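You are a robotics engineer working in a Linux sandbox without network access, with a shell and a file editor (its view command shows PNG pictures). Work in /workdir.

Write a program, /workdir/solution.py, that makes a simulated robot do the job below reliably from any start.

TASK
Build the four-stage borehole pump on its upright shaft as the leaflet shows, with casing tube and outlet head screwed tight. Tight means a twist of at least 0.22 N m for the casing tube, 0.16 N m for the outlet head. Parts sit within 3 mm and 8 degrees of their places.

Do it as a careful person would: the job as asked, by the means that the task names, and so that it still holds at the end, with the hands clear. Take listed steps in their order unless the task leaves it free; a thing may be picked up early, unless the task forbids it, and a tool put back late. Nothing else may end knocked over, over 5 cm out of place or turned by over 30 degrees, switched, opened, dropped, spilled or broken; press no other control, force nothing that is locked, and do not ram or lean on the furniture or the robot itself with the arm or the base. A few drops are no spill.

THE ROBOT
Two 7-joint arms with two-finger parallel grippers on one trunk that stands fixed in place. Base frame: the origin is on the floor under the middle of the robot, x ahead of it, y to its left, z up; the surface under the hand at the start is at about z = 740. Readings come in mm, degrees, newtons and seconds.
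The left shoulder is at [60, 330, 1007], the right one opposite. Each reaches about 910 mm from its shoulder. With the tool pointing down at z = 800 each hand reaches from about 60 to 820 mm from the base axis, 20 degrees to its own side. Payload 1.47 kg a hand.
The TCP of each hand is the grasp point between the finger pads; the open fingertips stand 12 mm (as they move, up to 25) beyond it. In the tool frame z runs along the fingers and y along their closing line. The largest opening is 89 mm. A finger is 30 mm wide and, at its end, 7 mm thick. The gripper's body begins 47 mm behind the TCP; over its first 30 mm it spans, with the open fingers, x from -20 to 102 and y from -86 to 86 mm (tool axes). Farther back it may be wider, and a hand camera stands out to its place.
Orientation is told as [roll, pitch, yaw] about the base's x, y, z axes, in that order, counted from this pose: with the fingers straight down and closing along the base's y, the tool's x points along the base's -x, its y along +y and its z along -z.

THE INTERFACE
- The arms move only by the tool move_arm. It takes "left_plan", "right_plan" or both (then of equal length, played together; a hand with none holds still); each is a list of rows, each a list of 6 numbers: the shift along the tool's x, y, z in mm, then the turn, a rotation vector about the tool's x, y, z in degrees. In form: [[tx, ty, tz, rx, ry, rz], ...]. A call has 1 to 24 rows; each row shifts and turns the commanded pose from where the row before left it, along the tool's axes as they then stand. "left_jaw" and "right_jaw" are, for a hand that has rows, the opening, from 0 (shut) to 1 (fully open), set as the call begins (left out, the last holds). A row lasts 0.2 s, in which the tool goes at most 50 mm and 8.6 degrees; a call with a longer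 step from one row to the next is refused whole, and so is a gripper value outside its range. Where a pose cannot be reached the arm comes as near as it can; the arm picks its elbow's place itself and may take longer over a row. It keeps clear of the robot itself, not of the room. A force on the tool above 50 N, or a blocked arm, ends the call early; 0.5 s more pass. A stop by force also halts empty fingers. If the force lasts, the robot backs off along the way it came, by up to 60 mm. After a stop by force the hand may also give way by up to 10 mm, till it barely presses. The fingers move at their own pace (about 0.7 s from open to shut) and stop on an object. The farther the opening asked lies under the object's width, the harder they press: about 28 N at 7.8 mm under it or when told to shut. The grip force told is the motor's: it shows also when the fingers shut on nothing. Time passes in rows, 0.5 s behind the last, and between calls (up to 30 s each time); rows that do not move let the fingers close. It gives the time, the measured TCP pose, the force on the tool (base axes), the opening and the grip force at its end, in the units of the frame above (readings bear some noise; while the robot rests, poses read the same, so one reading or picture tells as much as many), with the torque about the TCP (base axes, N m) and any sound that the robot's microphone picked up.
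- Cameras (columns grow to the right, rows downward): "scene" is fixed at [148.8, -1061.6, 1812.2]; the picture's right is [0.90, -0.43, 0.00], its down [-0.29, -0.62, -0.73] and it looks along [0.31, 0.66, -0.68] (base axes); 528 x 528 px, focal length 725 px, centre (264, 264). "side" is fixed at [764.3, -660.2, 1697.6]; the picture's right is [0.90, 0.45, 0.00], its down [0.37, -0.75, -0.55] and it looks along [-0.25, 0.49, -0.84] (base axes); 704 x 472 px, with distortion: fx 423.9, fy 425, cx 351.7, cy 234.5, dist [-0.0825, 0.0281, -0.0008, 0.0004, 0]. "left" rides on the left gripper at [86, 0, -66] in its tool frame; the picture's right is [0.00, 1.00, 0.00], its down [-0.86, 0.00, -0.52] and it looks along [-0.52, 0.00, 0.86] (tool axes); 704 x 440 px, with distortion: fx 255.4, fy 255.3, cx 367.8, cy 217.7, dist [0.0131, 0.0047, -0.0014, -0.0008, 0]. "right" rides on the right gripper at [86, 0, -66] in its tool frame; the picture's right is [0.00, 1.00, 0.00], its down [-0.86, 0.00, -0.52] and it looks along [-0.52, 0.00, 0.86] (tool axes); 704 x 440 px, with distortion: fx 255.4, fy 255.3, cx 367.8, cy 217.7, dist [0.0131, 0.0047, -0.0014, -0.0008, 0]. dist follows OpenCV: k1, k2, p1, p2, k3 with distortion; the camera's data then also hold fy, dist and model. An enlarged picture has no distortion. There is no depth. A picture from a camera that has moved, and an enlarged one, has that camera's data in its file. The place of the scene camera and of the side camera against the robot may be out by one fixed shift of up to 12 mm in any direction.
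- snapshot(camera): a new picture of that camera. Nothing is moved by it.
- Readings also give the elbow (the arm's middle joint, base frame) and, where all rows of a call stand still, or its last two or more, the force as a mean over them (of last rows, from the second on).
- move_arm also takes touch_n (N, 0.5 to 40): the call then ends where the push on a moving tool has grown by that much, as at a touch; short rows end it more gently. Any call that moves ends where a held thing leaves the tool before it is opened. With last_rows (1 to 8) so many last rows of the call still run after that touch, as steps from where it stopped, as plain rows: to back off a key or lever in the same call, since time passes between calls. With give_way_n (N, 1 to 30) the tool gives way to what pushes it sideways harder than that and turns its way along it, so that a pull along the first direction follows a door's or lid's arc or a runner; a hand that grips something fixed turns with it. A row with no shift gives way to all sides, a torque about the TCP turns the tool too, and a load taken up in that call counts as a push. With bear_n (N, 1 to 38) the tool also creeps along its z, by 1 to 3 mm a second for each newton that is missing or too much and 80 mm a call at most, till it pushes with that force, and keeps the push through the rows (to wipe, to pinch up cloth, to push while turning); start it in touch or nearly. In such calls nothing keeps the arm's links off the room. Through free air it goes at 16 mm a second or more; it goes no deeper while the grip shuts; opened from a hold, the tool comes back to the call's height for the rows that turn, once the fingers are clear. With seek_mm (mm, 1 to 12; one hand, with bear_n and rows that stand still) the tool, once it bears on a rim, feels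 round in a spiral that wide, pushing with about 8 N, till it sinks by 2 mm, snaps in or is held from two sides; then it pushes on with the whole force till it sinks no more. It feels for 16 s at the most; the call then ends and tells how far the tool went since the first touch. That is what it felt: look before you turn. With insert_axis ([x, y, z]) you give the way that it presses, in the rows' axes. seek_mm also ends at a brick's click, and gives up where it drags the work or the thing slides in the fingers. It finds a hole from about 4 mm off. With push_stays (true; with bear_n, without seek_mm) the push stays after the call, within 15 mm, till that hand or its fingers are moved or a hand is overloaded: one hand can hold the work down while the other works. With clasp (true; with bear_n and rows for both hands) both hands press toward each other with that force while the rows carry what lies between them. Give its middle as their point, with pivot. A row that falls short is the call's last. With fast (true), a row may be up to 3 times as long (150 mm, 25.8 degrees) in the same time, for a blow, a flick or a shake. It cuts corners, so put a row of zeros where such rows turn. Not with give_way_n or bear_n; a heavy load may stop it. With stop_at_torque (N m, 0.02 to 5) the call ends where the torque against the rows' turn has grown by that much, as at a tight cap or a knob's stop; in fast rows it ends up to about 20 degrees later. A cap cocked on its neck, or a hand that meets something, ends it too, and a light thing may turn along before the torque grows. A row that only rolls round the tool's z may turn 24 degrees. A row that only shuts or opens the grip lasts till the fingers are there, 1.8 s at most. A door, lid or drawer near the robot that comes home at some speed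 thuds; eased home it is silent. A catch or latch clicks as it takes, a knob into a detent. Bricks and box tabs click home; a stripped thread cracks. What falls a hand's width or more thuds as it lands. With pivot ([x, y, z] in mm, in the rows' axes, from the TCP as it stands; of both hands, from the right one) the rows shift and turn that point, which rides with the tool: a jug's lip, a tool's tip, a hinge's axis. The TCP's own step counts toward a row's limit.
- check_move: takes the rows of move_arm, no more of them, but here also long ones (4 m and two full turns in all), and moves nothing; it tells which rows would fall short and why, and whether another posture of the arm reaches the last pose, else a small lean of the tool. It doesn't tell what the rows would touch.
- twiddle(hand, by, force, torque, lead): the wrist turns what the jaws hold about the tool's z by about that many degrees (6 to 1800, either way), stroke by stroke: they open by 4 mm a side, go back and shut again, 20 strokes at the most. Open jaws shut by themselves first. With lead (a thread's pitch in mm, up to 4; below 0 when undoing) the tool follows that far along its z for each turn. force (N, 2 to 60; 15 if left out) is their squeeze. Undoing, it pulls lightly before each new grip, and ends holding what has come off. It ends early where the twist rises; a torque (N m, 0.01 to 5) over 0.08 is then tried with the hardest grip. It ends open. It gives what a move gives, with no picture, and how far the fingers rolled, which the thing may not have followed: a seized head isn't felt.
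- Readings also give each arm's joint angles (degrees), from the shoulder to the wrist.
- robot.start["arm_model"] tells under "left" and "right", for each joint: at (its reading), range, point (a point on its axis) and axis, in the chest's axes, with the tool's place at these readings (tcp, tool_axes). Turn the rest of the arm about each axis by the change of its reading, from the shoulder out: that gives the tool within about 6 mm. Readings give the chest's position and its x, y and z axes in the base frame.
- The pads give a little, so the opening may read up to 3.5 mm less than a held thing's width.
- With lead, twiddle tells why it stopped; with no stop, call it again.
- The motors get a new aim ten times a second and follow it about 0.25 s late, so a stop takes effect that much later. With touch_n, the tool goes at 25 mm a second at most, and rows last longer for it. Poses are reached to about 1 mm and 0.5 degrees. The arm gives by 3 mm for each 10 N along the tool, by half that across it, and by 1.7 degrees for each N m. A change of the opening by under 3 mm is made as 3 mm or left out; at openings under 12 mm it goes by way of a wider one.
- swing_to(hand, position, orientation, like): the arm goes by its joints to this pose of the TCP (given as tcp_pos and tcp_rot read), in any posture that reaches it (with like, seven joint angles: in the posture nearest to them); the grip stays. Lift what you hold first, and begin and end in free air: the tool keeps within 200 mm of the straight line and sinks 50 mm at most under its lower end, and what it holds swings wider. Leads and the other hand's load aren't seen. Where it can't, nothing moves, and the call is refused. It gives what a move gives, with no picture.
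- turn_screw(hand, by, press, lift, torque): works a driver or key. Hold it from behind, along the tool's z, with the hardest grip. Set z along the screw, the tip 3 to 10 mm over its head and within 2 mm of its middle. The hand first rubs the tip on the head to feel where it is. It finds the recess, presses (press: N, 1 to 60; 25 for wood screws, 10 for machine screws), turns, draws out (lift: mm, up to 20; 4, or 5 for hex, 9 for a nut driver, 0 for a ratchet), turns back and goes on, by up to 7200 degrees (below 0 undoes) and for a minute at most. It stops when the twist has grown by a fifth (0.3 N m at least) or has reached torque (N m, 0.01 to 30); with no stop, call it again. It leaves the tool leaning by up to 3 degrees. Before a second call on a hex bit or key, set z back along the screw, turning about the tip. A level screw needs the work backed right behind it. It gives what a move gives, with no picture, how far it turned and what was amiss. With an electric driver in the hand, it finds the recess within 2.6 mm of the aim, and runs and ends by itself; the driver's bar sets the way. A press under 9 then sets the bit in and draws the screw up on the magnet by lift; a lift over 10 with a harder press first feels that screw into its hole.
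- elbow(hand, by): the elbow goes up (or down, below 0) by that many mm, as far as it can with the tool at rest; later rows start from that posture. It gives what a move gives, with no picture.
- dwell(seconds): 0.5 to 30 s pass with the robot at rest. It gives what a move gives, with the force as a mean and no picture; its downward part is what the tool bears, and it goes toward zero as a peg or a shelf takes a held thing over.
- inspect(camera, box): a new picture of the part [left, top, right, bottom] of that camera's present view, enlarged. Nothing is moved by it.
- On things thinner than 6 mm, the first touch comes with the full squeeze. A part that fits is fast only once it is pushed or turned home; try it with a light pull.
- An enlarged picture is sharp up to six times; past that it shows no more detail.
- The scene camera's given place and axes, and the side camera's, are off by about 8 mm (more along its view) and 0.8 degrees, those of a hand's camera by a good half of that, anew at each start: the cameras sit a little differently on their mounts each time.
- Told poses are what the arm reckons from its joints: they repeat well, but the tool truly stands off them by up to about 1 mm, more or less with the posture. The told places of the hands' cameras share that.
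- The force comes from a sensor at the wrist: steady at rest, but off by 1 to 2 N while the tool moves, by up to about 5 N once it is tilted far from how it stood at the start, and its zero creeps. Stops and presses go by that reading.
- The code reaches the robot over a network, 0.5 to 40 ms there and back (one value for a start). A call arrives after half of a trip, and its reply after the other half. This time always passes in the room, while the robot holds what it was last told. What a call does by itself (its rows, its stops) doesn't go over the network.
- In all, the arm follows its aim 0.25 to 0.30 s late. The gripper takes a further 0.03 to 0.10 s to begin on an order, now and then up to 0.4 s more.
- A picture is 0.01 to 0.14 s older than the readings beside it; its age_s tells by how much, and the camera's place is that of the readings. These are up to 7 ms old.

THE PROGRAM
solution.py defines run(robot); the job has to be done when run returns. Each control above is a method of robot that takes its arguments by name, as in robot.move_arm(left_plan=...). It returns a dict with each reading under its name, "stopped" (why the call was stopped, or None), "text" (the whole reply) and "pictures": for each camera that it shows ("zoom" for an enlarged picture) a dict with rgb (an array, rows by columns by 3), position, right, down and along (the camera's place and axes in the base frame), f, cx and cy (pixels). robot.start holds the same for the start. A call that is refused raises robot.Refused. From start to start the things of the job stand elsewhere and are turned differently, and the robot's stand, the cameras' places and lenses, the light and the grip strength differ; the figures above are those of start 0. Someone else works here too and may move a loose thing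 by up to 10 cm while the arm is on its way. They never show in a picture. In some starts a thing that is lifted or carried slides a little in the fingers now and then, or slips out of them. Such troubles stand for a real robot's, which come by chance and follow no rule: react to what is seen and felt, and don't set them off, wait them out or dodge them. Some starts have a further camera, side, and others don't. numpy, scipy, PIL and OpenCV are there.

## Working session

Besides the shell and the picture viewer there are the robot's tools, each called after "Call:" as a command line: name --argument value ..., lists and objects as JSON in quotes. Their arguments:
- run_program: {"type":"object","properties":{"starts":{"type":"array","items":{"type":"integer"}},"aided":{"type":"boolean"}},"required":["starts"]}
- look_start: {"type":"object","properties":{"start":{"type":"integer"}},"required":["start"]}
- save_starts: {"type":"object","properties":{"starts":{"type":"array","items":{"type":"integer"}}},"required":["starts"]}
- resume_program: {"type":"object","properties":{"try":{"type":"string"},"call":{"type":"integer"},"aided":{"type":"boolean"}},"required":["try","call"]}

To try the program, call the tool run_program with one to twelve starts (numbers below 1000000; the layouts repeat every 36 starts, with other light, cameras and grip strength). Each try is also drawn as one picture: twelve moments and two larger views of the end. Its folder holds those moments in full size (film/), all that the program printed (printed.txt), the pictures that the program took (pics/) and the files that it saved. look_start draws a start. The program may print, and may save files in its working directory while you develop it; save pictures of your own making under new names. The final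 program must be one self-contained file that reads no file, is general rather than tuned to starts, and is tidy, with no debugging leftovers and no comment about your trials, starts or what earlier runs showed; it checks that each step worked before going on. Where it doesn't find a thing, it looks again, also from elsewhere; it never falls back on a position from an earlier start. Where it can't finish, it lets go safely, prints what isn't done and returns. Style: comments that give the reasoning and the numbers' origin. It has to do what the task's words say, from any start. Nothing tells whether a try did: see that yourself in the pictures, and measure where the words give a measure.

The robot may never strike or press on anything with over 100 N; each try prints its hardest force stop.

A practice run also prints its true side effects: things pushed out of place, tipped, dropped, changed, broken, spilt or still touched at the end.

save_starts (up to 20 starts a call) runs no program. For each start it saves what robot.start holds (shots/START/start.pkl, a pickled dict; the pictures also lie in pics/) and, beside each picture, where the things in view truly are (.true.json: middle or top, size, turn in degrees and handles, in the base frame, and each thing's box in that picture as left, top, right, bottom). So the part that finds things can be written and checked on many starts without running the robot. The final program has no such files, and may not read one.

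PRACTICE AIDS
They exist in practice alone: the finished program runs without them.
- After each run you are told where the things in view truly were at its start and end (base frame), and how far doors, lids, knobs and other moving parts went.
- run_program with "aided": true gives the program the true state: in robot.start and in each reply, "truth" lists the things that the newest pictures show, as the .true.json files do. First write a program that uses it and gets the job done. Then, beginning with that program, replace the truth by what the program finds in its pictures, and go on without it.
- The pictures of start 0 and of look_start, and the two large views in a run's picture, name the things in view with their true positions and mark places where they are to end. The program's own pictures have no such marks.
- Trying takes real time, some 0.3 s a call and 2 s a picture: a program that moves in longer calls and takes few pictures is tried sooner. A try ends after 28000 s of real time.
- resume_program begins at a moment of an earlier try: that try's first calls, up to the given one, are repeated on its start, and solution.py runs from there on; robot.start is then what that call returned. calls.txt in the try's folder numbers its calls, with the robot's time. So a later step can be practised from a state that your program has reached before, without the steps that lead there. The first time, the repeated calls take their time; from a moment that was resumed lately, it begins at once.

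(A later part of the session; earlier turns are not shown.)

```bash
cd /workdir; cat src/10_basics.py src/12_parts.py src/15_view.py src/17_fit.py
```

```text
"""Builds the four-stage borehole pump.

The hands' cameras are calibrated on the grain of the bench, which is then mapped. Each part is
picked up with leaning fingers, so that the hand's camera looks straight down on it; the part and
the shaft are measured from one pose, and the part is taken down till it touches at the height
that it should have. The casing tube is first stood on end. Tube and head are screwed down from
above to a torque. After any setback the hands are cleared, the bench is mapped anew and the step
is tried again.

Lengths are in mm and angles in degrees; places are in the robot's base frame.
"""
import itertools
from collections import Counter
from dataclasses import dataclass

import cv2
import numpy as np
from scipy.ndimage import maximum_filter
from scipy.optimize import least_squares
from scipy.spatial.distance import cdist
from scipy.spatial.transform import Rotation

BENCH = 740.0       # height of the bench top, from the task
UP = np.array([0.0, 0.0, 1.0])


class Setback(Exception):
    """A step has gone wrong, but may work when tried again."""


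# dev{
LOG = open("log.txt", "w")
def note(*words):
    print(*[np.round(w * 1.0, 2).tolist() if isinstance(w, (np.ndarray, float)) else w for w in words], file=LOG, flush=True)
def note_move(what, hand, reply, *more):
    g = lambda k: np.array(reply[hand.name + "_" + k], float)
    why = reply["stopped"] or ""
    why = "TOUCH" if "changed by as much as was asked" in why else why[:400]
    note("  " + what, hand.name, getattr(hand.robot, "n", ""), reply["t"], *more, "tcp", g("tcp_pos"), "err", g("tcp_pos") - hand.aim[0], "j", np.round(g("joint angles")).astype(int).tolist(), "F", g("contact_force"), "w", float(g("grip_width")), why, "")
    heard = [l for l in reply["text"].split("\n") if "sound" in l or "hear" in l or "thud" in l]
    if heard or why not in ("", "TOUCH"): note("  EVENT", reply["t"], g("tcp_pos"), why[:150], heard)
# }dev
# ------------------------------------------------------------------ geometry

def unit(vector):
    return vector / np.linalg.norm(vector, axis=-1, keepdims=True)


def wrap(angle, period=360.0):
    return (angle + period / 2) % period - period / 2


def level(heading):
    """Horizontal unit vector at this angle from the base's x axis."""
    a = np.radians(heading)
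    return np.stack([np.cos(a), np.sin(a), np.zeros_like(a)], -1)


def bearing(vector):
    return np.degrees(np.arctan2(vector[..., 1], vector[..., 0]))


def turn(rotation_vector):
    """Rotation matrix of a rotation vector in degrees."""
    return Rotation.from_rotvec(np.asarray(rotation_vector, float), degrees=True).as_matrix()


def turn_of(matrix):
    return Rotation.from_matrix(matrix).as_rotvec(degrees=True)


def attitude(heading, lean):
    """Tool axes (as columns) with level closing line and the fingers leaning from straight
    down towards the heading. The hand's camera is then on the heading's side, on top."""
    ahead, t = level(heading), np.radians(np.asarray(lean, float))[..., None]
    x, z = ahead * np.cos(t) + UP * np.sin(t), ahead * np.sin(t) - UP * np.cos(t)
    return np.stack([x, np.cross(z, x), z], -1)


def at_height(point, z):
    return np.array([point[0], point[1], z], float)


# --------------------------------------------------------------------- parts

# Colours as ranges of lightness, red over green and blue over green, against the wood's.
WOOD = (-1.0, 0.35), (-0.13, 0.13), (-0.13, 0.15)
BLUE = (-0.6, 0.6), (-1.2, -0.25), (0.25, 1.0)
RED = (-0.7, 0.5), (0.3, 1.3), (-0.3, 0.3)
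GREEN = (-0.5, 0.6), (-1.6, -0.35), (-0.7, -0.05)
BRASS = (-0.7, 0.9), (-0.2, 0.35), (-1.0, -0.07)
WHITE = (0.25, 1.2), (-0.25, 0.05), (-0.06, 0.25)
GREY = (-0.1, 0.9), (-0.25, 0.05), (0.0, 0.25)
BLACK = (-1.8, 0.2), (-0.25, 0.05), (0.0, 0.25)
SHADE = (-2.5, 0.1), (-0.25, 0.3), (-0.7, 0.25)
SLATE = (-0.7, 0.4), (-0.5, -0.1), (0.1, 0.4)
STEEL = (0.15, 1.5), (-0.3, 0.0), (0.0, 0.3)
THIN_STEEL = (-0.3, 1.5), (-0.3, 0.02), (0.02, 0.3)


@dataclass(frozen=True)
class Kind:
    """A kind of round part. Measures are in mm, from pictures; heights count from its foot."""
    name: str
    rings: tuple        # round edges (radius, height) that show from above, the clearest first
    bands: tuple        # (radius, height, colour) of places that tell it from the other kinds
    radius: float
    height: float
    width: float = 0    # across the wall that the fingers hold
    low: float = 0      # the lowest that a finger's corner comes


STRAINER = Kind("strainer ring", ((28.2, 26), (29.6, 26)), ((28.85, 26, THIN_STEEL), (18, 0, SHADE)), 29.5, 26, 59, 15)
SPACER = Kind("thrust spacer", ((6.2, 11.5), (8.3, 11.5)), ((7.3, 11.5, BRASS), (2, 6, SHADE)), 8.3, 12, 16.5, 2.5)
CUP = Kind("stage cup", ((24.1, 15), (27, 15), (9.5, 3)), ((25.5, 15, BLACK),), 27, 15.5, 54, 4.5)
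IMPELLER = Kind("stage impeller", ((21.5, 7.7), (12, 8), (5.4, 21)), ((15, 8, WHITE), (19.5, 8, WHITE)), 21.5, 21, 16.5, 11)
DIFFUSER = Kind("stage diffuser", ((24, 11.3), (27, 11.3), (8.9, 3.8)), ((25.5, 11.3, BLUE),), 27, 11.5, 54, 4)
SLEEVE = Kind("bearing sleeve", ((6, 11), (8.1, 11)), ((7, 11, WHITE), (2, 6, SHADE)), 8.1, 11, 16, 2.5)
SPIDER = Kind("bearing spider", ((24, 18.5), (27, 18.5), (12.5, 14), (8.6, 14)), ((25.5, 18.5, RED),), 27, 18.5, 54, 5)
SEAT = Kind("valve seat", ((23.8, 12.5), (27, 12.5), (19, 10.5), (11.8, 7.5)), ((25.5, 12.5, GREY), (15, 9, GREY)), 27, 12.5, 54, 4)
POPPET = Kind("poppet", ((17.5, 8.5), (5.1, 21)), ((12, 8.5, GREEN),), 17.5, 21, 12, 12)
HEAD = Kind("outlet head", ((12.8, 43), (20, 43), (24.3, 21), (29.8, 17)), ((16.3, 43, BRASS), (5, 40, SHADE)),
            30, 43, 42, 27)
BASE = Kind("pump base", ((24, 60), (26.5, 60)), ((15, 48, BRASS), (50, 8, SLATE)), 62, 60)
TUBE = Kind("casing tube", ((28.5, 138), (30, 138)), ((29.2, 138, THIN_STEEL),), 30, 138, 59.5, 108)

LOOSE_KINDS = TUBE, HEAD, STRAINER, SPIDER, DIFFUSER, SEAT, CUP, IMPELLER, POPPET, SPACER, SLEEVE

# The shaft is a hexagon with a tapered tip; the impellers' bores are hexagons, too.
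SHAFT_TOP, SHAFT_RADIUS = 157.0, 6.0
TIP_APOTHEM, BORE_APOTHEM = 2.65, 5.35

# The leaflet's steps, with the height above the bench at which each part's foot comes to rest.
# Tube and head rest on their threads there, and go 4 mm lower as they are screwed down.
STEPS = [(STRAINER, 22.0), (SPACER, 48.0),
         *((kind, first + 22 * stage) for stage in range(4)
           for kind, first in ((CUP, 57.2), (IMPELLER, 60.0), (DIFFUSER, 69.8))),
         (SLEEVE, 148.3), (SPIDER, 144.5), (SEAT, 160.3), (POPPET, 164.0), (TUBE, 51.6), (HEAD, 178.6)]
LEAFLET_WIDTH, LEAFLET_HEIGHT, LEAFLET_LEAN = 420.0, 270.0, 30.0
TIGHT = {TUBE: 0.22, HEAD: 0.16}              # N m, from the task
THREAD_LEAD, THREAD_TRAVEL = 1.5, 4.3


@dataclass(eq=False)
class Thing:
    """A part on the bench."""
    kind: Kind
    foot: np.ndarray
    score: float = 1.0
    heading: float = None                     # of the tube's axis while it lies on its side

    def top(self):
        return self.foot + (self.kind.rings[0][1] if self.heading is None else self.kind.radius) * UP


# ------------------------------------------------------------------ pictures

class View:
    """An enlarged, and so undistorted, picture with its camera.

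    `mount` corrects the camera's told place (mm) and axes (degrees). `wood` is the bench's
    colour to this camera: colours are judged against it, which takes out light and colour cast."""

    def __init__(self, picture, mount, wood):
        self.rgb = picture["rgb"]
        self.tone = np.log((self.rgb + 10.0) / (wood + 10.0)).astype(np.float32)
        self.size = np.array(self.rgb.shape[1::-1])
        self.told_place = np.array(picture["position"], float)
        axes = np.array([picture["right"], picture["down"], picture["along"]], float).T
        self.told_axes = Rotation.from_matrix(axes).as_matrix()
        # The told centre counts from the corner of a pixel, array indices from its middle.
        self.lens = np.array([[picture["f"], 0, picture["cx"] - 0.5],
                              [0, picture["f"], picture["cy"] - 0.5], [0, 0, 1]])
        self.slopes = edge_tensor(self.tone)
        self.correct(mount)

    def correct(self, mount):
        self.place = self.told_place + self.told_axes @ mount[:3]
        self.axes = self.told_axes @ turn(mount[3:6])

    def project(self, points):
        local = (np.asarray(points, float) - self.place) @ self.axes @ self.lens.T
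        return local[..., :2] / np.maximum(local[..., 2:], 1e-3)

    def on_plane(self, pixels, z):
        rays = np.c_[pixels, np.ones(len(pixels))] @ np.linalg.inv(self.lens).T @ self.axes.T
        return self.place + rays * ((z - self.place[2]) / rays[:, 2:])

    def shows(self, points, margin=2):
        pixels = self.project(points)
        return ((pixels > margin) & (pixels < self.size - 1 - margin)).all(-1)

    def pixel_size(self, point):
        """Millimetres to a pixel at that point."""
        return (point - self.place) @ self.axes[:, 2] / self.lens[0, 0]

    def plan(self, corner, shape, z, scale=1.0):
        """The level plane at height z redrawn as a map (columns along x, rows along y, `scale`
        mm to a pixel), and the part of that map which the picture covers."""
        steps = np.column_stack([[scale, 0, 0], [0, scale, 0], at_height(corner, z) - self.place])
        matrix, flags = self.lens @ self.axes.T @ steps, cv2.INTER_LINEAR | cv2.WARP_INVERSE_MAP
        shrink = scale * self.lens[0, 0] / (self.place[2] - z)
        tone = cv2.GaussianBlur(self.tone, (0, 0), shrink / 2.5) if shrink > 1.5 else self.tone
        size = (int(shape[0]), int(shape[1]))
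        seen = cv2.warpPerspective(np.full(tone.shape[:2], 255, np.uint8), matrix, size, flags=flags)
        return cv2.warpPerspective(tone, matrix, size, flags=flags, borderMode=cv2.BORDER_REPLICATE), seen == 255


def edge_tensor(tone):
    """For each pixel the squared slope of the colours: as a vector at twice the slope's angle,
    so that dark-to-light and light-to-dark edges are alike, and as its whole size."""
    # The wood's grain and shadows are mostly in lightness, so changes of hue weigh more.
    smooth = cv2.GaussianBlur(colour(tone) * np.float32([1.5, 2, 2]), (0, 0), 0.8)
    dx, dy = (cv2.Sobel(smooth, cv2.CV_32F, *order, scale=1 / 8) for order in ((1, 0), (0, 1)))
    xx, yy, xy = (cv2.transform(product, np.ones((1, 3))) for product in (dx * dx, dy * dy, dx * dy))
    return cv2.GaussianBlur(np.dstack([xx - yy, 2 * xy, xx + yy]), (0, 0), 0.6)


def sample(image, pixels):
    """Bilinear values of an image at an array of pixels."""
    flat = pixels.reshape(-1, pixels.shape[-2], 2).astype(np.float32)
    values = cv2.remap(image, flat, None, cv2.INTER_LINEAR, borderMode=cv2.BORDER_REPLICATE)
    return values.reshape(pixels.shape[:-1] + image.shape[2:])


def colour(tone):
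    """Lightness, red over green and blue over green of a tone, all as logarithms against wood."""
    return np.stack([tone.mean(-1), tone[..., 0] - tone[..., 1], tone[..., 2] - tone[..., 1]], -1)


def is_wood(tone):
    return (np.abs(colour(cv2.GaussianBlur(tone, (0, 0), 1.5))) < [0.5, 0.1, 0.14]).all(-1)


# --------------------------------------------------------------- calibration

FIELD = np.array([[270.0, -700.0], [930.0, 510.0]])      # corners of the bench within reach


def match_grain(views, search):
    """Pixels that show the same speck of wood in two views, as (view, view, pixels, pixels)."""
    half, scale = 12, 0.8                     # patches of 20 mm
    reach = half + int(search / scale)
    maps, pairs = [], []
    for view in views:
        tone, seen = view.plan(FIELD[0], (FIELD[1] - FIELD[0]) / scale, BENCH, scale)
        grain = cv2.GaussianBlur(tone.mean(2), (0, 0), 1) - cv2.GaussianBlur(tone.mean(2), (0, 0), 5)
        bare = cv2.erode((is_wood(tone) & seen).astype(np.uint8), np.ones((2 * half + 7,) * 2), borderValue=0)
        bare[:reach] = bare[-reach:] = bare[:, :reach] = bare[:, -reach:] = 0
        maps.append((grain, bare))
    for a, b in itertools.combinations(range(len(views)), 2):
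        specks = cv2.goodFeaturesToTrack(maps[a][0], 60, 0.05, half, mask=maps[a][1] & maps[b][1], blockSize=9)
        found = []
        for x, y in np.reshape([] if specks is None else specks, (-1, 2)).astype(int):
            likeness = cv2.matchTemplate(maps[b][0][y - reach:y + reach + 1, x - reach:x + reach + 1],
                                         maps[a][0][y - half:y + half + 1, x - half:x + half + 1],
                                         cv2.TM_CCOEFF_NORMED)
            _, best, _, (u, v) = cv2.minMaxLoc(likeness)
            if best > 0.8 and 0 < min(u, v) and max(u, v) < len(likeness) - 1:
                offset = summit(likeness[v - 1:v + 2, u - 1:u + 2])
                if np.abs(offset).max() < 1:
                    found.append([[x, y], np.array([x + u, y + v]) + half - reach + offset])
        if len(found) > 3:
            points = np.insert(FIELD[0] + scale * np.array(found), 2, BENCH, -1)
            pairs.append((views[a], views[b], views[a].project(points[:, 0]), views[b].project(points[:, 1])))
    return pairs


def summit(w):
    """Where the paraboloid through 3 by 3 values has its top, from their middle."""
    twist = (w[2, 2] + w[0, 0] - w[0, 2] - w[2, 0]) / 4
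    bend = np.array([[w[1, 2] + w[1, 0] - 2 * w[1, 1], twist], [twist, w[2, 1] + w[0, 1] - 2 * w[1, 1]]])
    return -np.linalg.pinv(bend) @ [w[1, 2] - w[1, 0], w[2, 1] - w[0, 1]] / 2


def find_mount(views):
    """The camera's error on its mount: the one at which views from different headings and leans
    agree on where the wood's specks are. The views are corrected by it. Also returns the median
    disagreement that is left, in mm."""
    def misses(mount):
        for view in views:
            view.correct(mount)
        apart = [(a.on_plane(in_a, BENCH) - b.on_plane(in_b, BENCH))[:, :2].ravel() for a, b, in_a, in_b in pairs]
        return np.concatenate(apart + [mount / [50, 50, 50, 5, 5, 5]])

    mount = np.zeros(6)
    for search in (20, 4):                    # the told mount can put a speck 15 mm off
        pairs = match_grain(views, search)
        mount = least_squares(misses, mount, loss="soft_l1", f_scale=0.3).x
    left = np.abs(misses(mount))
    return mount, np.median(left) if len(left) > 200 else np.inf


# ------------------------------------------------- fitting outlines to edges

FAINT_EDGE = 0.05       # slope of the log colours per pixel at which an edge counts half


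def on_edges(view, points, onward, slopes, power=1.0):
    """How well curves lie on edges that run their way, per point. `onward` is each point moved
    a little along its curve. With power 1 any clear edge counts as 1, whatever its contrast;
    with a lower power strong edges count more, which makes the best place stand out sharper."""
    pixels = view.project(points)
    dx, dy = np.moveaxis(unit(view.project(onward) - pixels + 1e-9), -1, 0)
    slope = sample(slopes, pixels)
    across = slope[..., 0] * (dy * dy - dx * dx) - slope[..., 1] * 2 * dx * dy
    inside = ((pixels > 1) & (pixels < view.size - 2)).all(-1)
    return inside * across / (slope[..., 2] + FAINT_EDGE ** 2) ** power


def fit(views, outline, start, reach, rounds=4):
    """The values at which outline(values, view) lies best on the views' edges, and a score of
    up to 1. It searches a grid within `reach` of the start (the first value is in mm), then
    ever finer ones; edges are widened to suit each grid, so that none falls between its points."""
    best, step = np.array(start, float), np.array(reach, float) / 3
    grid = np.array(list(itertools.product(*[range(-3, 4) if size else [0] for size in step])))
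    for _ in range(rounds):
        values, total = best + grid * step, 0
        for view in views:
            points, onward = outline(values, view)
            blur = 0.4 * step[0] / view.pixel_size(points[len(grid) // 2].mean(0))
            slopes = cv2.GaussianBlur(view.slopes, (0, 0), blur) if blur > 0.5 else view.slopes
            total = total + on_edges(view, points, onward, slopes, 0.75).mean(-1)
        best, step = values[np.argmax(total)], step / 3
    return best, np.mean([on_edges(view, *outline(best[None], view), view.slopes).mean() for view in views])


def circle(radius, height, count=48):
    return radius * level(np.arange(count) * 360 / count) + height * UP


def round_outline(rings):
    """Outline of level circles (radius, height) round an upright axis; values: its foot."""
    return arcs_outline(np.vstack([circle(radius, height) for radius, height in rings]))


def arcs_outline(shape):
    """The same for any points on such circles."""
    return lambda feet, view: (feet[:, None] + shape, feet[:, None] + shape @ turn(UP).T)


def held_outline(kind, across):
    """The arcs of a part that show between fingers which close along `across`."""
    shape = np.vstack([circle(radius, height, 96) for radius, height in kind.rings])
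    return arcs_outline(shape[np.abs(shape @ across) < kind.width / 2 - 1])


def polygon_outline(sides, apothem):
    """Outline of a level regular polygon; values: its middle and the heading of one of its flats."""
    along = np.tile(np.linspace(-0.8, 0.8, 9), sides)[:, None] * apothem * np.tan(np.pi / sides)

    def outline(values, view):
        normals = values[:, 3:] + np.repeat(np.arange(sides) * 360 / sides, 9)
        points = values[:, None, :3] + apothem * level(normals) + along * level(normals + 90)
        return points, points + 0.1 * level(normals + 90)
    return outline


def lying_tube_outline(values, view):
    """Outline of the tube on its side; values: x and y of its middle, and its heading."""
    middle = np.insert(values[:, :2], 2, BENCH + TUBE.radius, 1)[:, None]
    axis, across = level(values[:, 2:]), level(values[:, 2:] + 90)
    # Seen along the axis, the camera stands at this angle round the tube, and sees this far round.
    aside, above = np.sum((view.place - middle) * across, -1), view.place[2] - middle[..., 2]
    facing, half = np.arctan2(above, aside), np.arccos(TUBE.radius / np.hypot(above, aside))
    ends, flanks = np.linspace(-0.9, 0.9, 16), np.linspace(-0.95, 0.95, 24)
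    lengthwise = np.r_[-np.ones(16), np.ones(16), flanks, flanks]
    roundwise = np.r_[ends, ends, -np.ones(24), np.ones(24)]
    on_end = np.arange(80) < 32

    def surface(lengthwise, roundwise):
        angle = (facing + half * roundwise)[..., None]
        return (middle + axis * lengthwise[:, None] * TUBE.height / 2
                + TUBE.radius * (across * np.cos(angle) + UP * np.sin(angle)))
    return surface(lengthwise, roundwise), surface(lengthwise + 0.01 * ~on_end, roundwise + 0.01 * on_end)
```

```bash
cd /workdir; cat src/18_find.py src/20_chain.py src/25_room.py
```

```text
# -------------------------------------------------------------- finding things

def within(colours, ranges):
    return ((colours > np.array(ranges)[:, 0]) & (colours < np.array(ranges)[:, 1])).all(-1)


def colour_at(view, points):
    return np.median(colour(sample(view.tone, view.project(points)[None])[0]), 0)


def ring_places(view, kind):
    """Feet of whatever shows rings of the size of this kind's clearest ones, at their height."""
    height = kind.rings[0][1]
    covered = view.on_plane(np.array([[0, 0], [1, 0], [0, 1], [1, 1]]) * view.size, BENCH + height)[:, :2]
    low, high = np.maximum(covered.min(0), FIELD[0]), np.minimum(covered.max(0), FIELD[1])
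    if (high - low).min() < 20:
        return []
    tone, seen = view.plan(low, high - low, BENCH + height)
    slopes = edge_tensor(tone)
    slopes *= (seen / (slopes[..., 2] + FAINT_EDGE ** 2))[..., None]
    y, x = np.mgrid[-32:33, -32:33]
    rings = sum(np.exp(-2 * (np.hypot(x, y) - r) ** 2) / r for r, z in kind.rings if abs(z - height) < 1)
    rings, twice = rings / rings.sum(), 2 * np.arctan2(y, x)
    score = (cv2.filter2D(slopes[..., 0], -1, rings * np.cos(twice))
             + cv2.filter2D(slopes[..., 1], -1, rings * np.sin(twice)))
    rows, columns = np.nonzero((score > 0.45) & (score == maximum_filter(score, 15)))
    return [at_height(low + place, BENCH) for place in zip(columns, rows)]


def likeness(view, kind, foot):
    """How well the view shows this kind of part standing there: about 0.7 to 1 for the real one."""
    if not all(within(colour_at(view, foot + circle(r, z)), ranges) for r, z, ranges in kind.bands):
        return 0.0
    return on_edges(view, *round_outline(kind.rings)(foot[None], view), view.slopes).mean()


def confirm(views, kind, foot):
    """The part at its best place near there, scored by the two best views of the place: a ring
    at another height fits in one view only, and in the others something may hide the part."""
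    top = circle(kind.rings[0][0], kind.rings[0][1], 8)
    views = [view for view in views if view.shows(foot + top).all()] or views
    foot, _ = fit(views, round_outline(kind.rings), foot, (1.5, 1.5, 0), 1)
    scores = sorted(likeness(view, kind, foot) for view in views)
    return Thing(kind, foot, np.mean(scores[-2:]))


def find_round_things(views, kinds):
    """The round parts that stand on the bench in these views."""
    sightings = []
    for kind, view in itertools.product(kinds, views):
        for foot in ring_places(view, kind):
            # Wood all round tells a part from a picture on the leaflet or a bolt on the base.
            if kind is BASE or within(colour_at(view, foot + circle(kind.radius + 7, 0)), WOOD):
                if likeness(view, kind, foot) > 0.5:
                    sightings.append(confirm(views, kind, foot))
    things = []
    # Large parts go first, since their hubs and holes can look like small parts.
    for sighting in sorted(sightings, key=lambda s: (s.kind.radius < 10, -s.score)):
        if sighting.score > 0.55 and all(
                np.linalg.norm(sighting.foot - other.foot) > sighting.kind.radius + other.kind.radius - 6
                for other in things):
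            things.append(sighting)
    return things


def colour_map(views, ranges, z=BENCH):
    """On a map of the field with 2 mm cells, the share of the views that show this colour."""
    plans = [view.plan(FIELD[0], (FIELD[1] - FIELD[0]) / 2, z, 2.0) for view in views]
    votes = sum(within(colour(tone), ranges) & seen for tone, seen in plans)
    return votes / np.maximum(sum(seen for _, seen in plans), 1)


def patches(mask, fill, least):
    """The connected patches of such a map as lists of points, the largest first. Gaps under
    `fill` mm are closed, and what is narrower than `least` mm is left out."""
    mask = mask.astype(np.uint8)
    for operation, size in ((cv2.MORPH_CLOSE, fill), (cv2.MORPH_OPEN, least)):
        mask = cv2.morphologyEx(mask, operation, cv2.getStructuringElement(cv2.MORPH_ELLIPSE, (size // 4 * 2 + 1,) * 2))
    count, labels = cv2.connectedComponents(mask)
    return sorted((FIELD[0] + 2.0 * np.argwhere(labels.T == label) for label in range(1, count)), key=len, reverse=True)


def find_leaflet(views):
    """The middle of the leaflet's foot and the heading in which it leans away, or None. On a map
    of the bench, its paper begins along its foot in every view from in front."""
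    white = colour_map(views, WHITE) > 0.3
    paper = patches(white, 10, 60)
    if not paper or len(paper[0]) < 3000:
        return None

    def sharpest_start(heading):
        depths = np.sort(paper[0] @ level(heading)[:2])
        lines = np.arange(depths[0], depths[-1], 1.0)
        before, at, behind = (np.searchsorted(depths, lines + offset) for offset in (-10, 0, 10))
        rise = behind - 2 * at + before
        return rise.max(), lines[rise.argmax()], heading
    _, depth, heading = max(sharpest_start(heading) for heading in np.arange(-30.0, 30.0, 0.5))
    # The margin along the foot bears no print, and so shows the whole width.
    points = FIELD[0] + 2.0 * np.argwhere(white.T)
    along = points[np.abs(points @ level(heading)[:2] - depth - 6) < 4] @ level(heading + 90)[:2]
    middle = max(np.arange(-400.0, 400.0, 2), key=lambda middle: np.sum(np.abs(along - middle) < LEAFLET_WIDTH / 2))
    return depth * level(heading) + middle * level(heading + 90) + BENCH * UP, heading


def find_plate(views, axis):
    """Blocks for the pump's square plate, which is turned as its four white bolts are."""
    ring = axis + circle(71, 8, 360)
    white = sum(within(colour(sample(view.tone, view.project(ring)[None])[0]), WHITE) * view.shows(ring) for view in views)
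    diagonal = np.angle(white @ np.exp(4j * np.radians(np.arange(360))), deg=True) / 4
    return [block(axis, 5, 0, 120, 120, diagonal + 45)] + [
        block(axis + 71 * level(diagonal + quarter), 9, 6) for quarter in (0, 90, 180, 270)]


def find_trays(views):
    """Blocks for red things that are much larger than the spider."""
    boxes = [cv2.minAreaRect(points.astype(np.float32))
             for points in patches(colour_map(views, RED, BENCH + 20) > 0.5, 20, 70)]
    return [block(middle, 35, 3, *size, heading) for middle, size, heading in boxes]


def find_lying_tube(views, room):
    """The tube on its side, or None. Its bright streak says about where; its edges say the rest.
    `room` holds the other things, which may be as bright."""
    middle_height = BENCH + TUBE.radius
    found = []
    for view in views:
        for points in patches(colour_map([view], STEEL, middle_height + 20) > 0.5, 6, 10)[:5]:
            middle = at_height(points.mean(0), middle_height)
            if 120 < len(points) < 2500 and room.gaps(at_height(middle, BENCH + 1), 0) > 15:
                direction = np.linalg.eigh(np.cov(points.T))[1][:, 1]
                found.append((len(points), middle, bearing(direction)))
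    tubes = []
    for _, middle, heading in sorted(found, key=lambda streak: -streak[0])[:4]:
        showing = [view for view in views if view.shows(middle, 30)]
        if showing:
            rough, _ = fit(showing, lying_tube_outline, (*middle[:2], heading), (30, 30, 15), 1)
            tubes.append(fit_lying_tube(showing, rough, 10))
    return max((tube for tube in tubes if tube.score > 0.3), key=lambda tube: tube.score, default=None)


def fit_lying_tube(views, guess, reach):
    (x, y, heading), score = fit(views, lying_tube_outline, guess, (reach, reach, reach * 0.6))
    return Thing(TUBE, np.array([x, y, BENCH]), score, heading)


# ---------------------------------------------------------------- kinematics

WRIST_TO_TCP = 247.0


class Chain:
    """One arm's kinematics, for many postures at once; used to choose postures and check room."""

    def __init__(self, model, chest, side):
        self.side = side                      # +1 for the left arm, -1 for the right one
        self.home = np.array(model["at"])
        self.limits = np.array(model["range"])
        self.points = np.array(model["point"]) + chest
        self.axes = unit(np.array(model["axis"]))
        self.tcp = np.array(model["tcp"]) + chest
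        self.tool = Rotation.from_matrix(np.array(model["tool_axes"]).T).as_matrix()
        self.shoulder = self.points[0]

    def forward(self, joints):
        """TCP, tool axes, and each joint's point and axis, for rows of joint angles."""
        n = len(joints)
        rot, shift = np.tile(np.eye(3), (n, 1, 1)), np.zeros((n, 3))
        points, axes = np.empty((n, 7, 3)), np.empty((n, 7, 3))
        for i in range(7):
            points[:, i], axes[:, i] = rot @ self.points[i] + shift, rot @ self.axes[i]
            rot = rot @ turn(np.outer(joints[:, i] - self.home[i], self.axes[i]))
            shift = points[:, i] - rot @ self.points[i]
        return rot @ self.tcp + shift, rot @ self.tool, points, axes

    def solve(self, tcp, tool, near=None):
        """Postures for rows of poses, and which of them are reached with room to spare.

        Of all postures that reach a pose, this takes the one with the elbow up and the wrist
        least twisted, or with `near` the one next to that posture."""
        tcp, tool = np.reshape(tcp, (-1, 3)), np.reshape(tool, (-1, 3, 3))
        if near is None:
            azimuth = bearing(tcp - WRIST_TO_TCP * tool[:, :, 2] - self.shoulder)
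            twist = wrap(bearing(tool[:, :, 1]) + 90 - azimuth)
            joints = np.tile([0.0, 15, 0, 110, 0, 45, 0], (len(tcp), 1))
            joints[:, 0], joints[:, 6] = -self.side * azimuth, self.side * twist
            liked, weight = np.zeros(7), np.array([0, 0, 1, 0, 0.5, 0, 0.05])
        else:
            joints = np.array(np.broadcast_to(near, (len(tcp), 7)), float)
            liked, weight = joints.copy(), np.full(7, 0.3)
        for step in range(40):
            p, rot, points, axes = self.forward(joints)
            # Lengths count in units of 200 mm, so that they weigh about as much as radians.
            miss = np.c_[(tcp - p) / 200, np.radians(turn_of(tool @ rot.transpose(0, 2, 1)))]
            jac = np.concatenate([np.cross(axes, p[:, None] - points) / 200, axes], 2)
            inverse = jac @ np.linalg.inv(jac.transpose(0, 2, 1) @ jac + 2e-3 * np.eye(6))
            pull = np.radians(liked - joints)[..., None] * weight[:, None] * (step < 30)
            move = (inverse @ (miss[..., None] - jac.transpose(0, 2, 1) @ pull) + pull)[..., 0]
            move /= np.maximum(1, np.abs(move).max(1, keepdims=True) / 0.3)
            joints = np.clip(joints + np.degrees(move), *self.limits.T)
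        spare = np.minimum(joints - self.limits[:, 0], self.limits[:, 1] - joints).min(1)
        # The arm is fully stretched with joint 4 at 23 degrees.
        return joints, (np.abs(miss).max(1) < 0.005) & (spare > 10) & (joints[:, 3] > 40)


# ----------------------------------------------------------------- clearance

FULL_OPENING = 88.8
FINGER_HALF_WIDTH = 15.0
BODY_RADIUS = 80.0      # of the arms and their pedestals, with the margin that the robot keeps from itself


def finger_reach(opening):
    """How far the fingertips stand beyond the TCP. The fingers ride on 55 mm links that are
    upright at 20 mm opening, which gives the stated 12 mm when open and 25 mm at most."""
    return 25 - 54.8 + np.sqrt(54.8 ** 2 - (opening / 2 - 10) ** 2)


def hand_balls(opening):
    """Balls (x, y, z, radius in the tool's frame) that wrap the hand; the fingers' come first."""
    tip, pad = finger_reach(opening), opening / 2
    finger = [(x, pad + 3.5, tip - 4, 4.5) for x in (-11, -4, 4, 11)]
    finger += [(x, pad + 6, tip - back, 7.5) for x in (-8, 8) for back in (14, 28)]
    link = [(0, pad + 12, tip - 46, 12), (0, 44 + opening / 3, -43 - opening / 4.5, 15)]
    body = [(0, y, -68, 23) for y in (-32, 0, 32)] + [(0, y, -100, 29) for y in (-24, 24)]
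    body += [(20, y, -59, 15) for y in (-14, 0, 14)]                    # the palm's front edge
    body += [(0, 0, -135, 42), (0, 0, -185, 45), (0, 0, -240, 50)]
    body += [(-38, 0, -95, 27), (90, 0, -75, 20), (62, 0, -97, 12)]     # back box, camera, its stick
    return np.array([(x, s * y, z, r) for x, y, z, r in finger + link for s in (1, -1)] + body)


FINGER_BALLS = 16


def block(foot, height, radius=0.0, length=0.0, width=0.0, heading=0.0):
    """An upright obstacle: a rectangle with `radius` added all round, or just a round post."""
    return np.array(foot[:2]), BENCH + height, radius, np.array([length, width]) / 2, turn(heading * UP)[:2, :2]


class Room:
    """What is in a hand's way: blocks, the leaning leaflet and the robot's own body."""

    def __init__(self, blocks, leaflet=None, body=()):
        self.blocks = blocks
        self.leaflet = leaflet                # middle of its foot, and the heading away from the robot
        self.body = body                      # middles of balls

    def gaps(self, centres, radii):
        """Each ball's distance from the nearest thing, the bench top aside."""
        gap = np.full(centres.shape[:-1], 500.0)
        for middle, top, radius, half, axes in self.blocks:
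            beside = np.linalg.norm(np.maximum(np.abs((centres[..., :2] - middle) @ axes) - half, 0), axis=-1) - radius
            above = centres[..., 2] - top
            outside = np.hypot(np.maximum(beside, 0), np.maximum(above, 0))
            gap = np.minimum(gap, outside + np.minimum(np.maximum(beside, above), 0))
        if len(self.body):
            gap = np.minimum(gap, cdist(centres.reshape(-1, 3), self.body).min(1).reshape(gap.shape) - BODY_RADIUS)
        if self.leaflet is not None:
            foot, heading = self.leaflet
            back, along = (centres - foot) @ level(heading), (centres - foot) @ level(heading + 90)
            up, lean = centres[..., 2] - BENCH, np.radians(LEAFLET_LEAN)
            faces = np.stack([up * np.sin(lean) - back * np.cos(lean),
                              np.abs(along) - LEAFLET_WIDTH / 2, up - LEAFLET_HEIGHT])
            gap = np.minimum(gap, faces.max(0))
        return gap - radii
```

```bash
cd /workdir; cat src/30_hand.py src/40_bench.py
```

```text
# -------------------------------------------------------------------- motion

HAND_AT_ZERO = np.diag([-1.0, 1.0, -1.0])     # tool axes at roll = pitch = yaw = 0
CAMERA_ON_TOOL = np.array([86.0, 0.0, -66.0])
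CAMERA_LOOK = np.array([-0.5176, 0.0, 0.8556])
STILL = [[0.0] * 6]
TOUCH = 6.0                                   # N; well over the 2 N that the sensor is off in motion
OUT_OF_REACH = 1000.0                         # as a cost


@dataclass
class Grip:
    """A part in the fingers; its foot and its directions are in the tool's frame."""
    kind: Kind
    foot: np.ndarray
    axis: np.ndarray
    flats: np.ndarray = None                  # the way that one flat of an impeller's bore faces

    def balls(self):
        end = min(15.0, self.kind.height / 2)
        return np.array([[*(self.foot + height * self.axis), np.hypot(self.kind.radius, end)]
                         for height in np.linspace(end, self.kind.height - end, 5)])


def posture_cost(joints):
    """Grows as the elbow folds up or stretches out, and as the wrist twists or straightens: a
    straight wrist has to spin round for small moves."""
    elbow, forearm, wrist, roll = joints[:, 3:].T
    return ((np.maximum(elbow - 140, 0) / 10) ** 2 + (np.maximum(60 - elbow, 0) / 15) ** 2
            + (forearm / 110) ** 4 + (roll / 110) ** 4 + (np.maximum(35 - np.abs(wrist), 0) / 8) ** 2)


def shortage(gaps):
    """Cost of the gaps at fingers, hand and arm; steep where one is much less than wanted."""
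    return sum(30 * (np.maximum(wanted - gap, 0) / wanted) ** 2 for gap, wanted in zip(gaps, (7, 16, 30)))


class Hand:
    """One arm with its gripper and camera."""

    def __init__(self, robot, name):
        self.robot, self.name = robot, name
        self.side = 1 if name == "left" else -1
        start = robot.start
        self.chain = Chain(start["arm_model"][name], np.array(start["chest position"]), self.side)
        self.camera = start["pictures"][name]
        self.mount = np.zeros(6)              # the camera's error on its mount, see find_mount()
        self.wood = None                      # the bench's colour, known once it is calibrated
        self.grip = None
        self.parking = np.array([380.0, self.side * 450.0, 1100.0]), attitude(self.side * 20, 15)
        self.read(start)
        self.aim = self.tcp, self.tool        # the commanded pose, from which rows count

    def read(self, reply):
        def told(key):
            return np.array(reply[f"{self.name}_{key}"], float)
        self.tcp, self.joints = told("tcp_pos"), told("joint angles")
        self.tool = Rotation.from_euler("xyz", told("tcp_rot"), degrees=True).as_matrix() @ HAND_AT_ZERO
        self.force, self.torque = told("contact_force"), told("ft_torque")
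        self.opening = float(told("grip_width"))
        self.stopped = reply["stopped"]
        if self.stopped:
            self.aim = self.tcp, self.tool
        if self.grip and self.opening < self.grip.kind.width - 4:
            note("LOST", self.name, self.tcp, self.opening)
            self.grip = None
            raise Setback("it slipped out of the fingers")

    def foot(self):
        """Where the foot of the part in the fingers is."""
        return self.tcp + self.tool @ self.grip.foot

    # ---- moves along straight lines

    def rows(self, rows, opening=None, **options):
        if opening is not None:
            options[self.name + "_jaw"] = float(np.clip(opening / FULL_OPENING, 0, 1))
        reply = self.robot.move_arm(**{self.name + "_plan": rows}, **options)
        note_move("rows", self, reply, len(rows), options)
        self.read(reply)

    def line(self, tcp, tool=None, **options):
        """Go straight towards a pose. Returns False where the move was stopped."""
        start, axes = self.aim
        tool = axes if tool is None else tool
        spin = turn_of(axes.T @ tool)
        count = int(max(1, np.ceil(np.linalg.norm(tcp - start) / 40), np.ceil(np.linalg.norm(spin) / 8)))
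        rows = [[*((axes @ turn(spin * i / count)).T @ (tcp - start) / count).tolist(), *(spin / count).tolist()]
                for i in range(count)]
        self.aim = np.array(tcp, float), tool
        for first in range(0, count, 24):
            self.rows(rows[first:first + 24], **options)
            if self.stopped:
                return False
        return True

    def go(self, tcp, tool=None, within=1.2, **options):
        """Go straight to a pose through free air, and see that it is reached."""
        tool = self.aim[1] if tool is None else tool
        for _ in range(3):
            if not self.line(tcp, tool, **options):
                raise Setback("the hand was stopped on its way")
            if np.linalg.norm(self.tcp - tcp) > within:
                self.rest()
            if np.linalg.norm(self.tcp - tcp) <= within:
                return
            # In awkward postures the arm falls short and says nothing; rows then count from there.
            self.aim = self.tcp, self.tool
        if np.linalg.norm(self.tcp - tcp) > 2 * within:
            raise Setback("the arm does not reach")

    def rise(self, height):
        if self.aim[0][2] < height:
            self.go(at_height(self.aim[0], height), within=4)

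    def feel_down(self, depth):
        """Go down by so much at most; True where that ended at a touch."""
        return not self.line(self.aim[0] - depth * UP, touch_n=TOUCH)

    def jaws(self, opening):
        """Set the opening; opening the jaws lets go of what they hold."""
        if opening > self.opening:
            self.grip = None
        if abs(opening - self.opening) > 1:
            self.rows(STILL, opening)

    def rest(self):
        """Stand still for a steady force reading."""
        self.rows(STILL * 2)
        return self.force

    # ---- judging ways

    def pedestal(self):
        return np.linspace(at_height(self.chain.shoulder, BENCH), self.chain.shoulder, 6)

    def parked_arm(self):
        """Points along the arm, from the shoulder to the camera, as it stands when parked."""
        tcp, tool, points, _ = (value[0] for value in self.chain.forward(self.chain.solve(*self.parking)[0]))
        corners = np.array([*points[[0, 3, 4, 6]], tcp, tcp + tool @ CAMERA_ON_TOOL])
        return np.linspace(corners[:-1], corners[1:], 6).reshape(-1, 3)

    def clearance(self, room, joints, opening=None, grip=None):
        """For rows of postures: the least gap at the fingers, at the rest of the hand and at the arm."""
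        tcp, tool, points, axes = self.chain.forward(np.reshape(joints, (-1, 7)))
        balls = hand_balls(self.opening if opening is None else opening)
        centres = tcp[:, None] + balls[:, :3] @ tool.transpose(0, 2, 1)
        gaps = room.gaps(centres, balls[:, 3])
        body = slice(FINGER_BALLS, None)
        gaps[:, body] = np.minimum(gaps[:, body], centres[:, body, 2] - balls[body, 3] - BENCH)
        if grip:
            load = grip.balls()
            gaps = np.hstack([gaps, room.gaps(tcp[:, None] + load[:, :3] @ tool.transpose(0, 2, 1), load[:, 3])])
        # The forearm lies along joint 5's axis, 343 mm long, and is thickest at the wrist.
        wrist, elbow = points[:, 4], points[:, 3]
        along = axes[:, 4] * np.sign(np.sum(axes[:, 4] * (elbow - wrist), 1, keepdims=True))
        arm = np.stack([wrist + along * far for far in range(0, 350, 57)] + [elbow], 1)
        radii = np.array([62, 58, 52, 48, 48, 48, 48, 65])
        arm_gaps = np.minimum(room.gaps(arm, radii), arm[..., 2] - radii - BENCH)
        return gaps[:, :FINGER_BALLS].min(1), gaps[:, FINGER_BALLS:].min(1), arm_gaps.min(1)

    def carrying_costs(self, room, joints, grip, stops):
        """The worst cost met on straight lines from that posture through the stops, and that of the
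        last posture. Each stop is a pair of TCPs and tool axes, with a row for each way to be judged."""
        joints = np.tile(joints, (len(stops[0][0]), 1))
        tcp, tool = self.chain.forward(joints)[:2]
        worst = np.zeros(len(joints))
        for next_tcp, next_tool in stops:
            spin = turn_of(tool.transpose(0, 2, 1) @ next_tool)
            steps = 1 + int(max(np.linalg.norm(next_tcp - tcp, axis=1).max() / 60, np.linalg.norm(spin, axis=1).max() / 15))
            for share in np.arange(1, steps + 1) / steps:
                joints, reached = self.chain.solve(tcp + share * (next_tcp - tcp), tool @ turn(share * spin), joints)
                gaps = self.clearance(room, joints, grip.kind.width, grip)
                worst = np.maximum(worst, posture_cost(joints) + shortage(gaps) + OUT_OF_REACH * ~reached)
            tcp, tool = next_tcp, next_tool
        return worst + posture_cost(joints)

    # ---- moves by the joints

    def swing(self, tcp, tool, joints):
        angles = Rotation.from_matrix(tool @ HAND_AT_ZERO).as_euler("xyz", degrees=True)
        reply = self.robot.swing_to(hand=self.name, position=tcp.tolist(), orientation=angles.tolist(),
                                    like=joints.tolist())
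        self.aim = tcp, tool
        note_move("swing", self, reply, np.abs(reply[self.name + "_joint angles"] - joints).max())
        self.read(reply)
        if self.stopped:
            raise Setback("the hand was stopped on its way")

    def travel(self, room, tcp, tool, joints=None):
        """Take the empty hand to a pose by a way that is clear: a swing, with a straight rise
        before it and a straight descent after it where that is needed.

        Swings also put the arm back into a chosen posture; in rows alone, elbow and wrist
        drift until a joint is at its limit."""
        tcp = np.array(tcp, float)
        if joints is None:
            joints = self.chain.solve(tcp, tool)[0][0]
        # The way should be 30 mm clear, or no tighter than its ends are.
        wanted = min(30.0, np.min(self.clearance(room, [self.joints, joints])) - 3)
        for height in (0, 950, 1000, 1050, 1100, 1150):
            start, end = (at_height(point, max(point[2], height)) for point in (self.aim[0], tcp))
            first, last = self.chain.solve([start, end], [self.aim[1], tool], [self.joints, joints])[0]
            postures = np.linspace([self.joints, first, last], [first, last, joints], 25).reshape(-1, 7)
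            lowest = self.chain.forward(postures)[0][:, 2].min()
            if np.min(self.clearance(room, postures)) < wanted or lowest < min(tcp[2], self.tcp[2]) - 15:
                continue
            if start[2] > self.aim[0][2] and not self.line(start):
                raise Setback("the hand was stopped on its way")
            try:
                self.swing(end, tool, last)
            except self.robot.Refused as why:
                note("  refused", why, start, end)
                continue
            if end[2] > tcp[2]:
                self.go(tcp, within=4)
            return
        raise Setback(f"the {self.name} hand finds no clear way")

    # ---- pictures

    def pixels(self, points):
        """Roughly where the camera now sees these points; the lens distorts little."""
        across = np.array([0.0, 1.0, 0.0])
        axes = self.tool @ np.column_stack([across, np.cross(CAMERA_LOOK, across), CAMERA_LOOK])
        local = (points - self.tcp - self.tool @ CAMERA_ON_TOOL) @ axes - self.mount[:3]
        return local[..., :2] / local[..., 2:] * self.camera["f"] + [self.camera["cx"], self.camera["cy"]]

    def picture(self, box):
        reply = self.robot.inspect(camera=self.name, box=[int(round(edge)) for edge in box])
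        return reply["pictures"]["zoom"]

    def wide_picture(self):
        """The middle of the camera's view, down to the fingertips."""
        middle, tips = self.pixels(self.tcp + self.tool @ [FINGER_HALF_WIDTH, 0, finger_reach(self.opening)])
        return self.picture([middle - 220, 0, middle + 220, tips - 6])

    def close_up(self, point, radius):
        """An enlarged view that holds a ball of this radius round the point."""
        size = np.array(self.camera["rgb"].shape[1::-1])
        ray = unit(point - self.tcp - self.tool @ CAMERA_ON_TOOL)
        across = np.array([self.tool[:, 1], unit(np.cross(ray, self.tool[:, 1]))])
        pixels = self.pixels(point + radius * np.vstack([across, -across]))
        # Beyond six times, enlarging shows no more.
        half = size / 2 * np.clip((np.ptp(pixels, axis=0) / size).max(), 1 / 6, 1)
        middle = np.clip((pixels.min(0) + pixels.max(0)) / 2, half, size - half)
        note("  picture", self.name, point, radius)
        return View(self.picture([*(middle - half), *(middle + half)]), self.mount, self.wood)

    def calibrate(self, pictures):
        """Learn the camera's mount and the bench's colour, if these pictures agree well enough."""
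        wood = np.median(np.vstack([picture["rgb"].reshape(-1, 3) for picture in pictures]), 0)
        mount, error = find_mount([View(picture, np.zeros(6), wood) for picture in pictures])
        note("calibrated", self.name, mount, error, wood)
        if error < 0.6:
            self.mount, self.wood = mount, wood


# ------------------------------------------------------------ the bench's map

# Places of the right hand's camera (x, y, z, heading, lean) for a look round; the left hand's are
# their mirror image. They see every spot twice or more, lie well above all that stands on the
# bench, and differ enough in heading, lean and height to tell the camera's mount.
SURVEY = ((430, -420, 1130, -30, 10), (740, -400, 1120, -20, 16), (560, -300, 1060, 80, 16),
          (720, -150, 1120, 10, 22), (560, -80, 1180, -50, 25), (430, -150, 1130, 20, 16))
SECOND_SURVEY = ((400, -280, 1080, 10, 16), (600, -470, 1080, -40, 16), (800, -330, 1100, 0, 25),
                 (660, -250, 1060, 40, 16), (680, 0, 1080, 30, 22), (440, 0, 1080, 50, 16))


class Bench:
    """What is known of the things on the bench, kept up to date by looking."""

    def __init__(self, hands):
        self.hands = hands
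        self.things = []                      # loose parts
        self.axis = None                      # foot of the pump's axis
        self.stack_top = BASE.height          # of what is built so far
        self.leaflet = None
        self.plate, self.trays = [], []       # blocks
        self.tried = []                       # hands and places of their wrists, in the step at hand

    def top(self):
        """Height of the tallest thing on the bench, the leaflet aside."""
        return max(SHAFT_TOP, self.stack_top)

    def other(self, hand):
        return self.hands[self.hands[0] is hand]

    def room(self, hand=None, without=None, pump=True):
        """The obstacles, with the robot's body as that hand meets it, if one is given.
        Until the pump is found, all the bench is taken to be as tall as its shaft."""
        if self.axis is None:
            return Room([block((0, 0), SHAFT_TOP, 2000)])
        # Other people's work, which is not mapped, begins about 700 mm to either side of the pump.
        blocks = self.trays + [block(self.axis + [200, side * 890, 0], 400, 0, 700, 400) for side in (1, -1)]
        for thing in self.things:
            kind = thing.kind
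            if thing is without:
                continue
            if thing.heading is None:
                blocks.append(block(thing.foot, kind.height, kind.radius))
            else:
                blocks.append(block(thing.foot, 2 * kind.radius, 0, kind.height, 2 * kind.radius, thing.heading))
        if pump:
            blocks += [block(self.axis, 22, 35), block(self.axis, self.stack_top, 30),
                       block(self.axis, SHAFT_TOP, SHAFT_RADIUS), *self.plate]
        body = np.vstack([hand.pedestal(), self.other(hand).pedestal(), self.other(hand).parked_arm()]) if hand else ()
        return Room(blocks, self.leaflet, body)

    def repeats(self, hand, tcps, tools):
        """Cost of poses that are like one that has been tried in vain, so that a new try differs."""
        wrists = tcps - WRIST_TO_TCP * tools[..., 2]
        return sum(8.0 * (np.linalg.norm(wrists - wrist, axis=-1) < 90) for other, wrist in self.tried if other == hand.name)

    def record_try(self, hand, tcp, tool):
        self.tried.append((hand.name, tcp - WRIST_TO_TCP * tool[:, 2]))

    def park(self, hand):
        """Take the hand up and aside, out of the other one's way."""
        if np.linalg.norm(hand.tcp - hand.parking[0]) > 10:
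            hand.travel(self.room(), *hand.parking)

    def call(self, hand, tcp, tool, joints=None):
        """Bring this hand, open, to a pose, with the other one out of its way."""
        self.park(self.other(hand))
        hand.jaws(FULL_OPENING)
        hand.travel(self.room(), tcp, tool, joints)

    def tour(self, hand, places):
        """Pictures from those of these places of the camera that the hand gets to."""
        pictures = []
        for x, y, z, heading, lean in places:
            tool = attitude(-hand.side * heading, lean)
            try:
                self.call(hand, np.array([x, -hand.side * y, z]) - tool @ CAMERA_ON_TOOL, tool)
            except Setback as why:
                note("  tour", why)
                continue
            pictures.append(hand.wide_picture())
        return pictures

    def survey(self, needed):
        """Map the bench; look from further places if one of the needed parts is not found."""
        pictures = {hand: [] for hand in self.hands}
        for places in (SURVEY, SECOND_SURVEY):
            for hand in self.hands:
                pictures[hand] += self.tour(hand, places)
                if hand.wood is None and pictures[hand]:
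                    hand.calibrate(pictures[hand])
            if all(hand.wood is not None for hand in self.hands):
                self.draw_map([View(picture, hand.mount, hand.wood) for hand in self.hands for picture in pictures[hand]],
                              needed)
                if self.axis is not None and not self.missing(needed):
                    return
        if self.axis is None:
            raise Setback("the pump's base is not found")

    def missing(self, needed):
        return Counter(needed) - Counter(thing.kind for thing in self.things)

    def draw_map(self, views, needed):
        found = find_round_things(views, (BASE, *LOOSE_KINDS) if self.axis is None else set(needed))
        found.sort(key=lambda thing: -thing.score)
        if self.axis is None:
            self.axis = next((thing.foot for thing in found if thing.kind is BASE), None)
            if self.axis is None:
                return
            self.plate = find_plate(views, self.axis)
        self.leaflet = find_leaflet(views) or self.leaflet
        self.trays = find_trays(views)
        self.things = []
        for thing in found:
            if self.missing(needed)[thing.kind] and np.linalg.norm(thing.foot - self.axis) > 50:
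                self.things.append(thing)
            else:
                note("  ignored", thing.kind.name, thing.foot, thing.score)
        if self.missing(needed)[TUBE]:
            tube = find_lying_tube(views, self.room())
            self.things += [tube] if tube else []
        note("MAP", self.axis, self.leaflet, [kind.name for kind in self.missing(needed)])
        for t in self.things: note("   ", t.kind.name, t.foot, t.score, t.heading)

    def add_newcomers(self, view):
        """Add what this view shows in places that were free, since someone may have moved a part."""
        room = self.room()
        newcomers = [thing for thing in find_round_things([view], {thing.kind for thing in self.things} - {TUBE})
                     if room.gaps(thing.foot + UP, thing.kind.radius) > -3]
        for t in newcomers: note("  NEW", t.kind.name, t.foot, t.score)
        self.things += newcomers
        return newcomers

    @staticmethod
    def free_spots(room, kind, near, count=5):
        """Places with room all round for a part and the fingers, spread out, the nearest first."""
        spots = np.array([[x, y, BENCH] for x in range(400, 720, 20) for y in range(-460, 461, 20)], float)
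        gaps = room.gaps(spots + UP, kind.radius)
        spots = spots[gaps >= min(60, gaps.max())]
        chosen = []
        for spot in sorted(spots, key=lambda spot: np.linalg.norm(spot - near)):
            if all(np.linalg.norm(spot - other) > 110 for other in chosen):
                chosen.append(spot)
        return np.array(chosen[:count])
```

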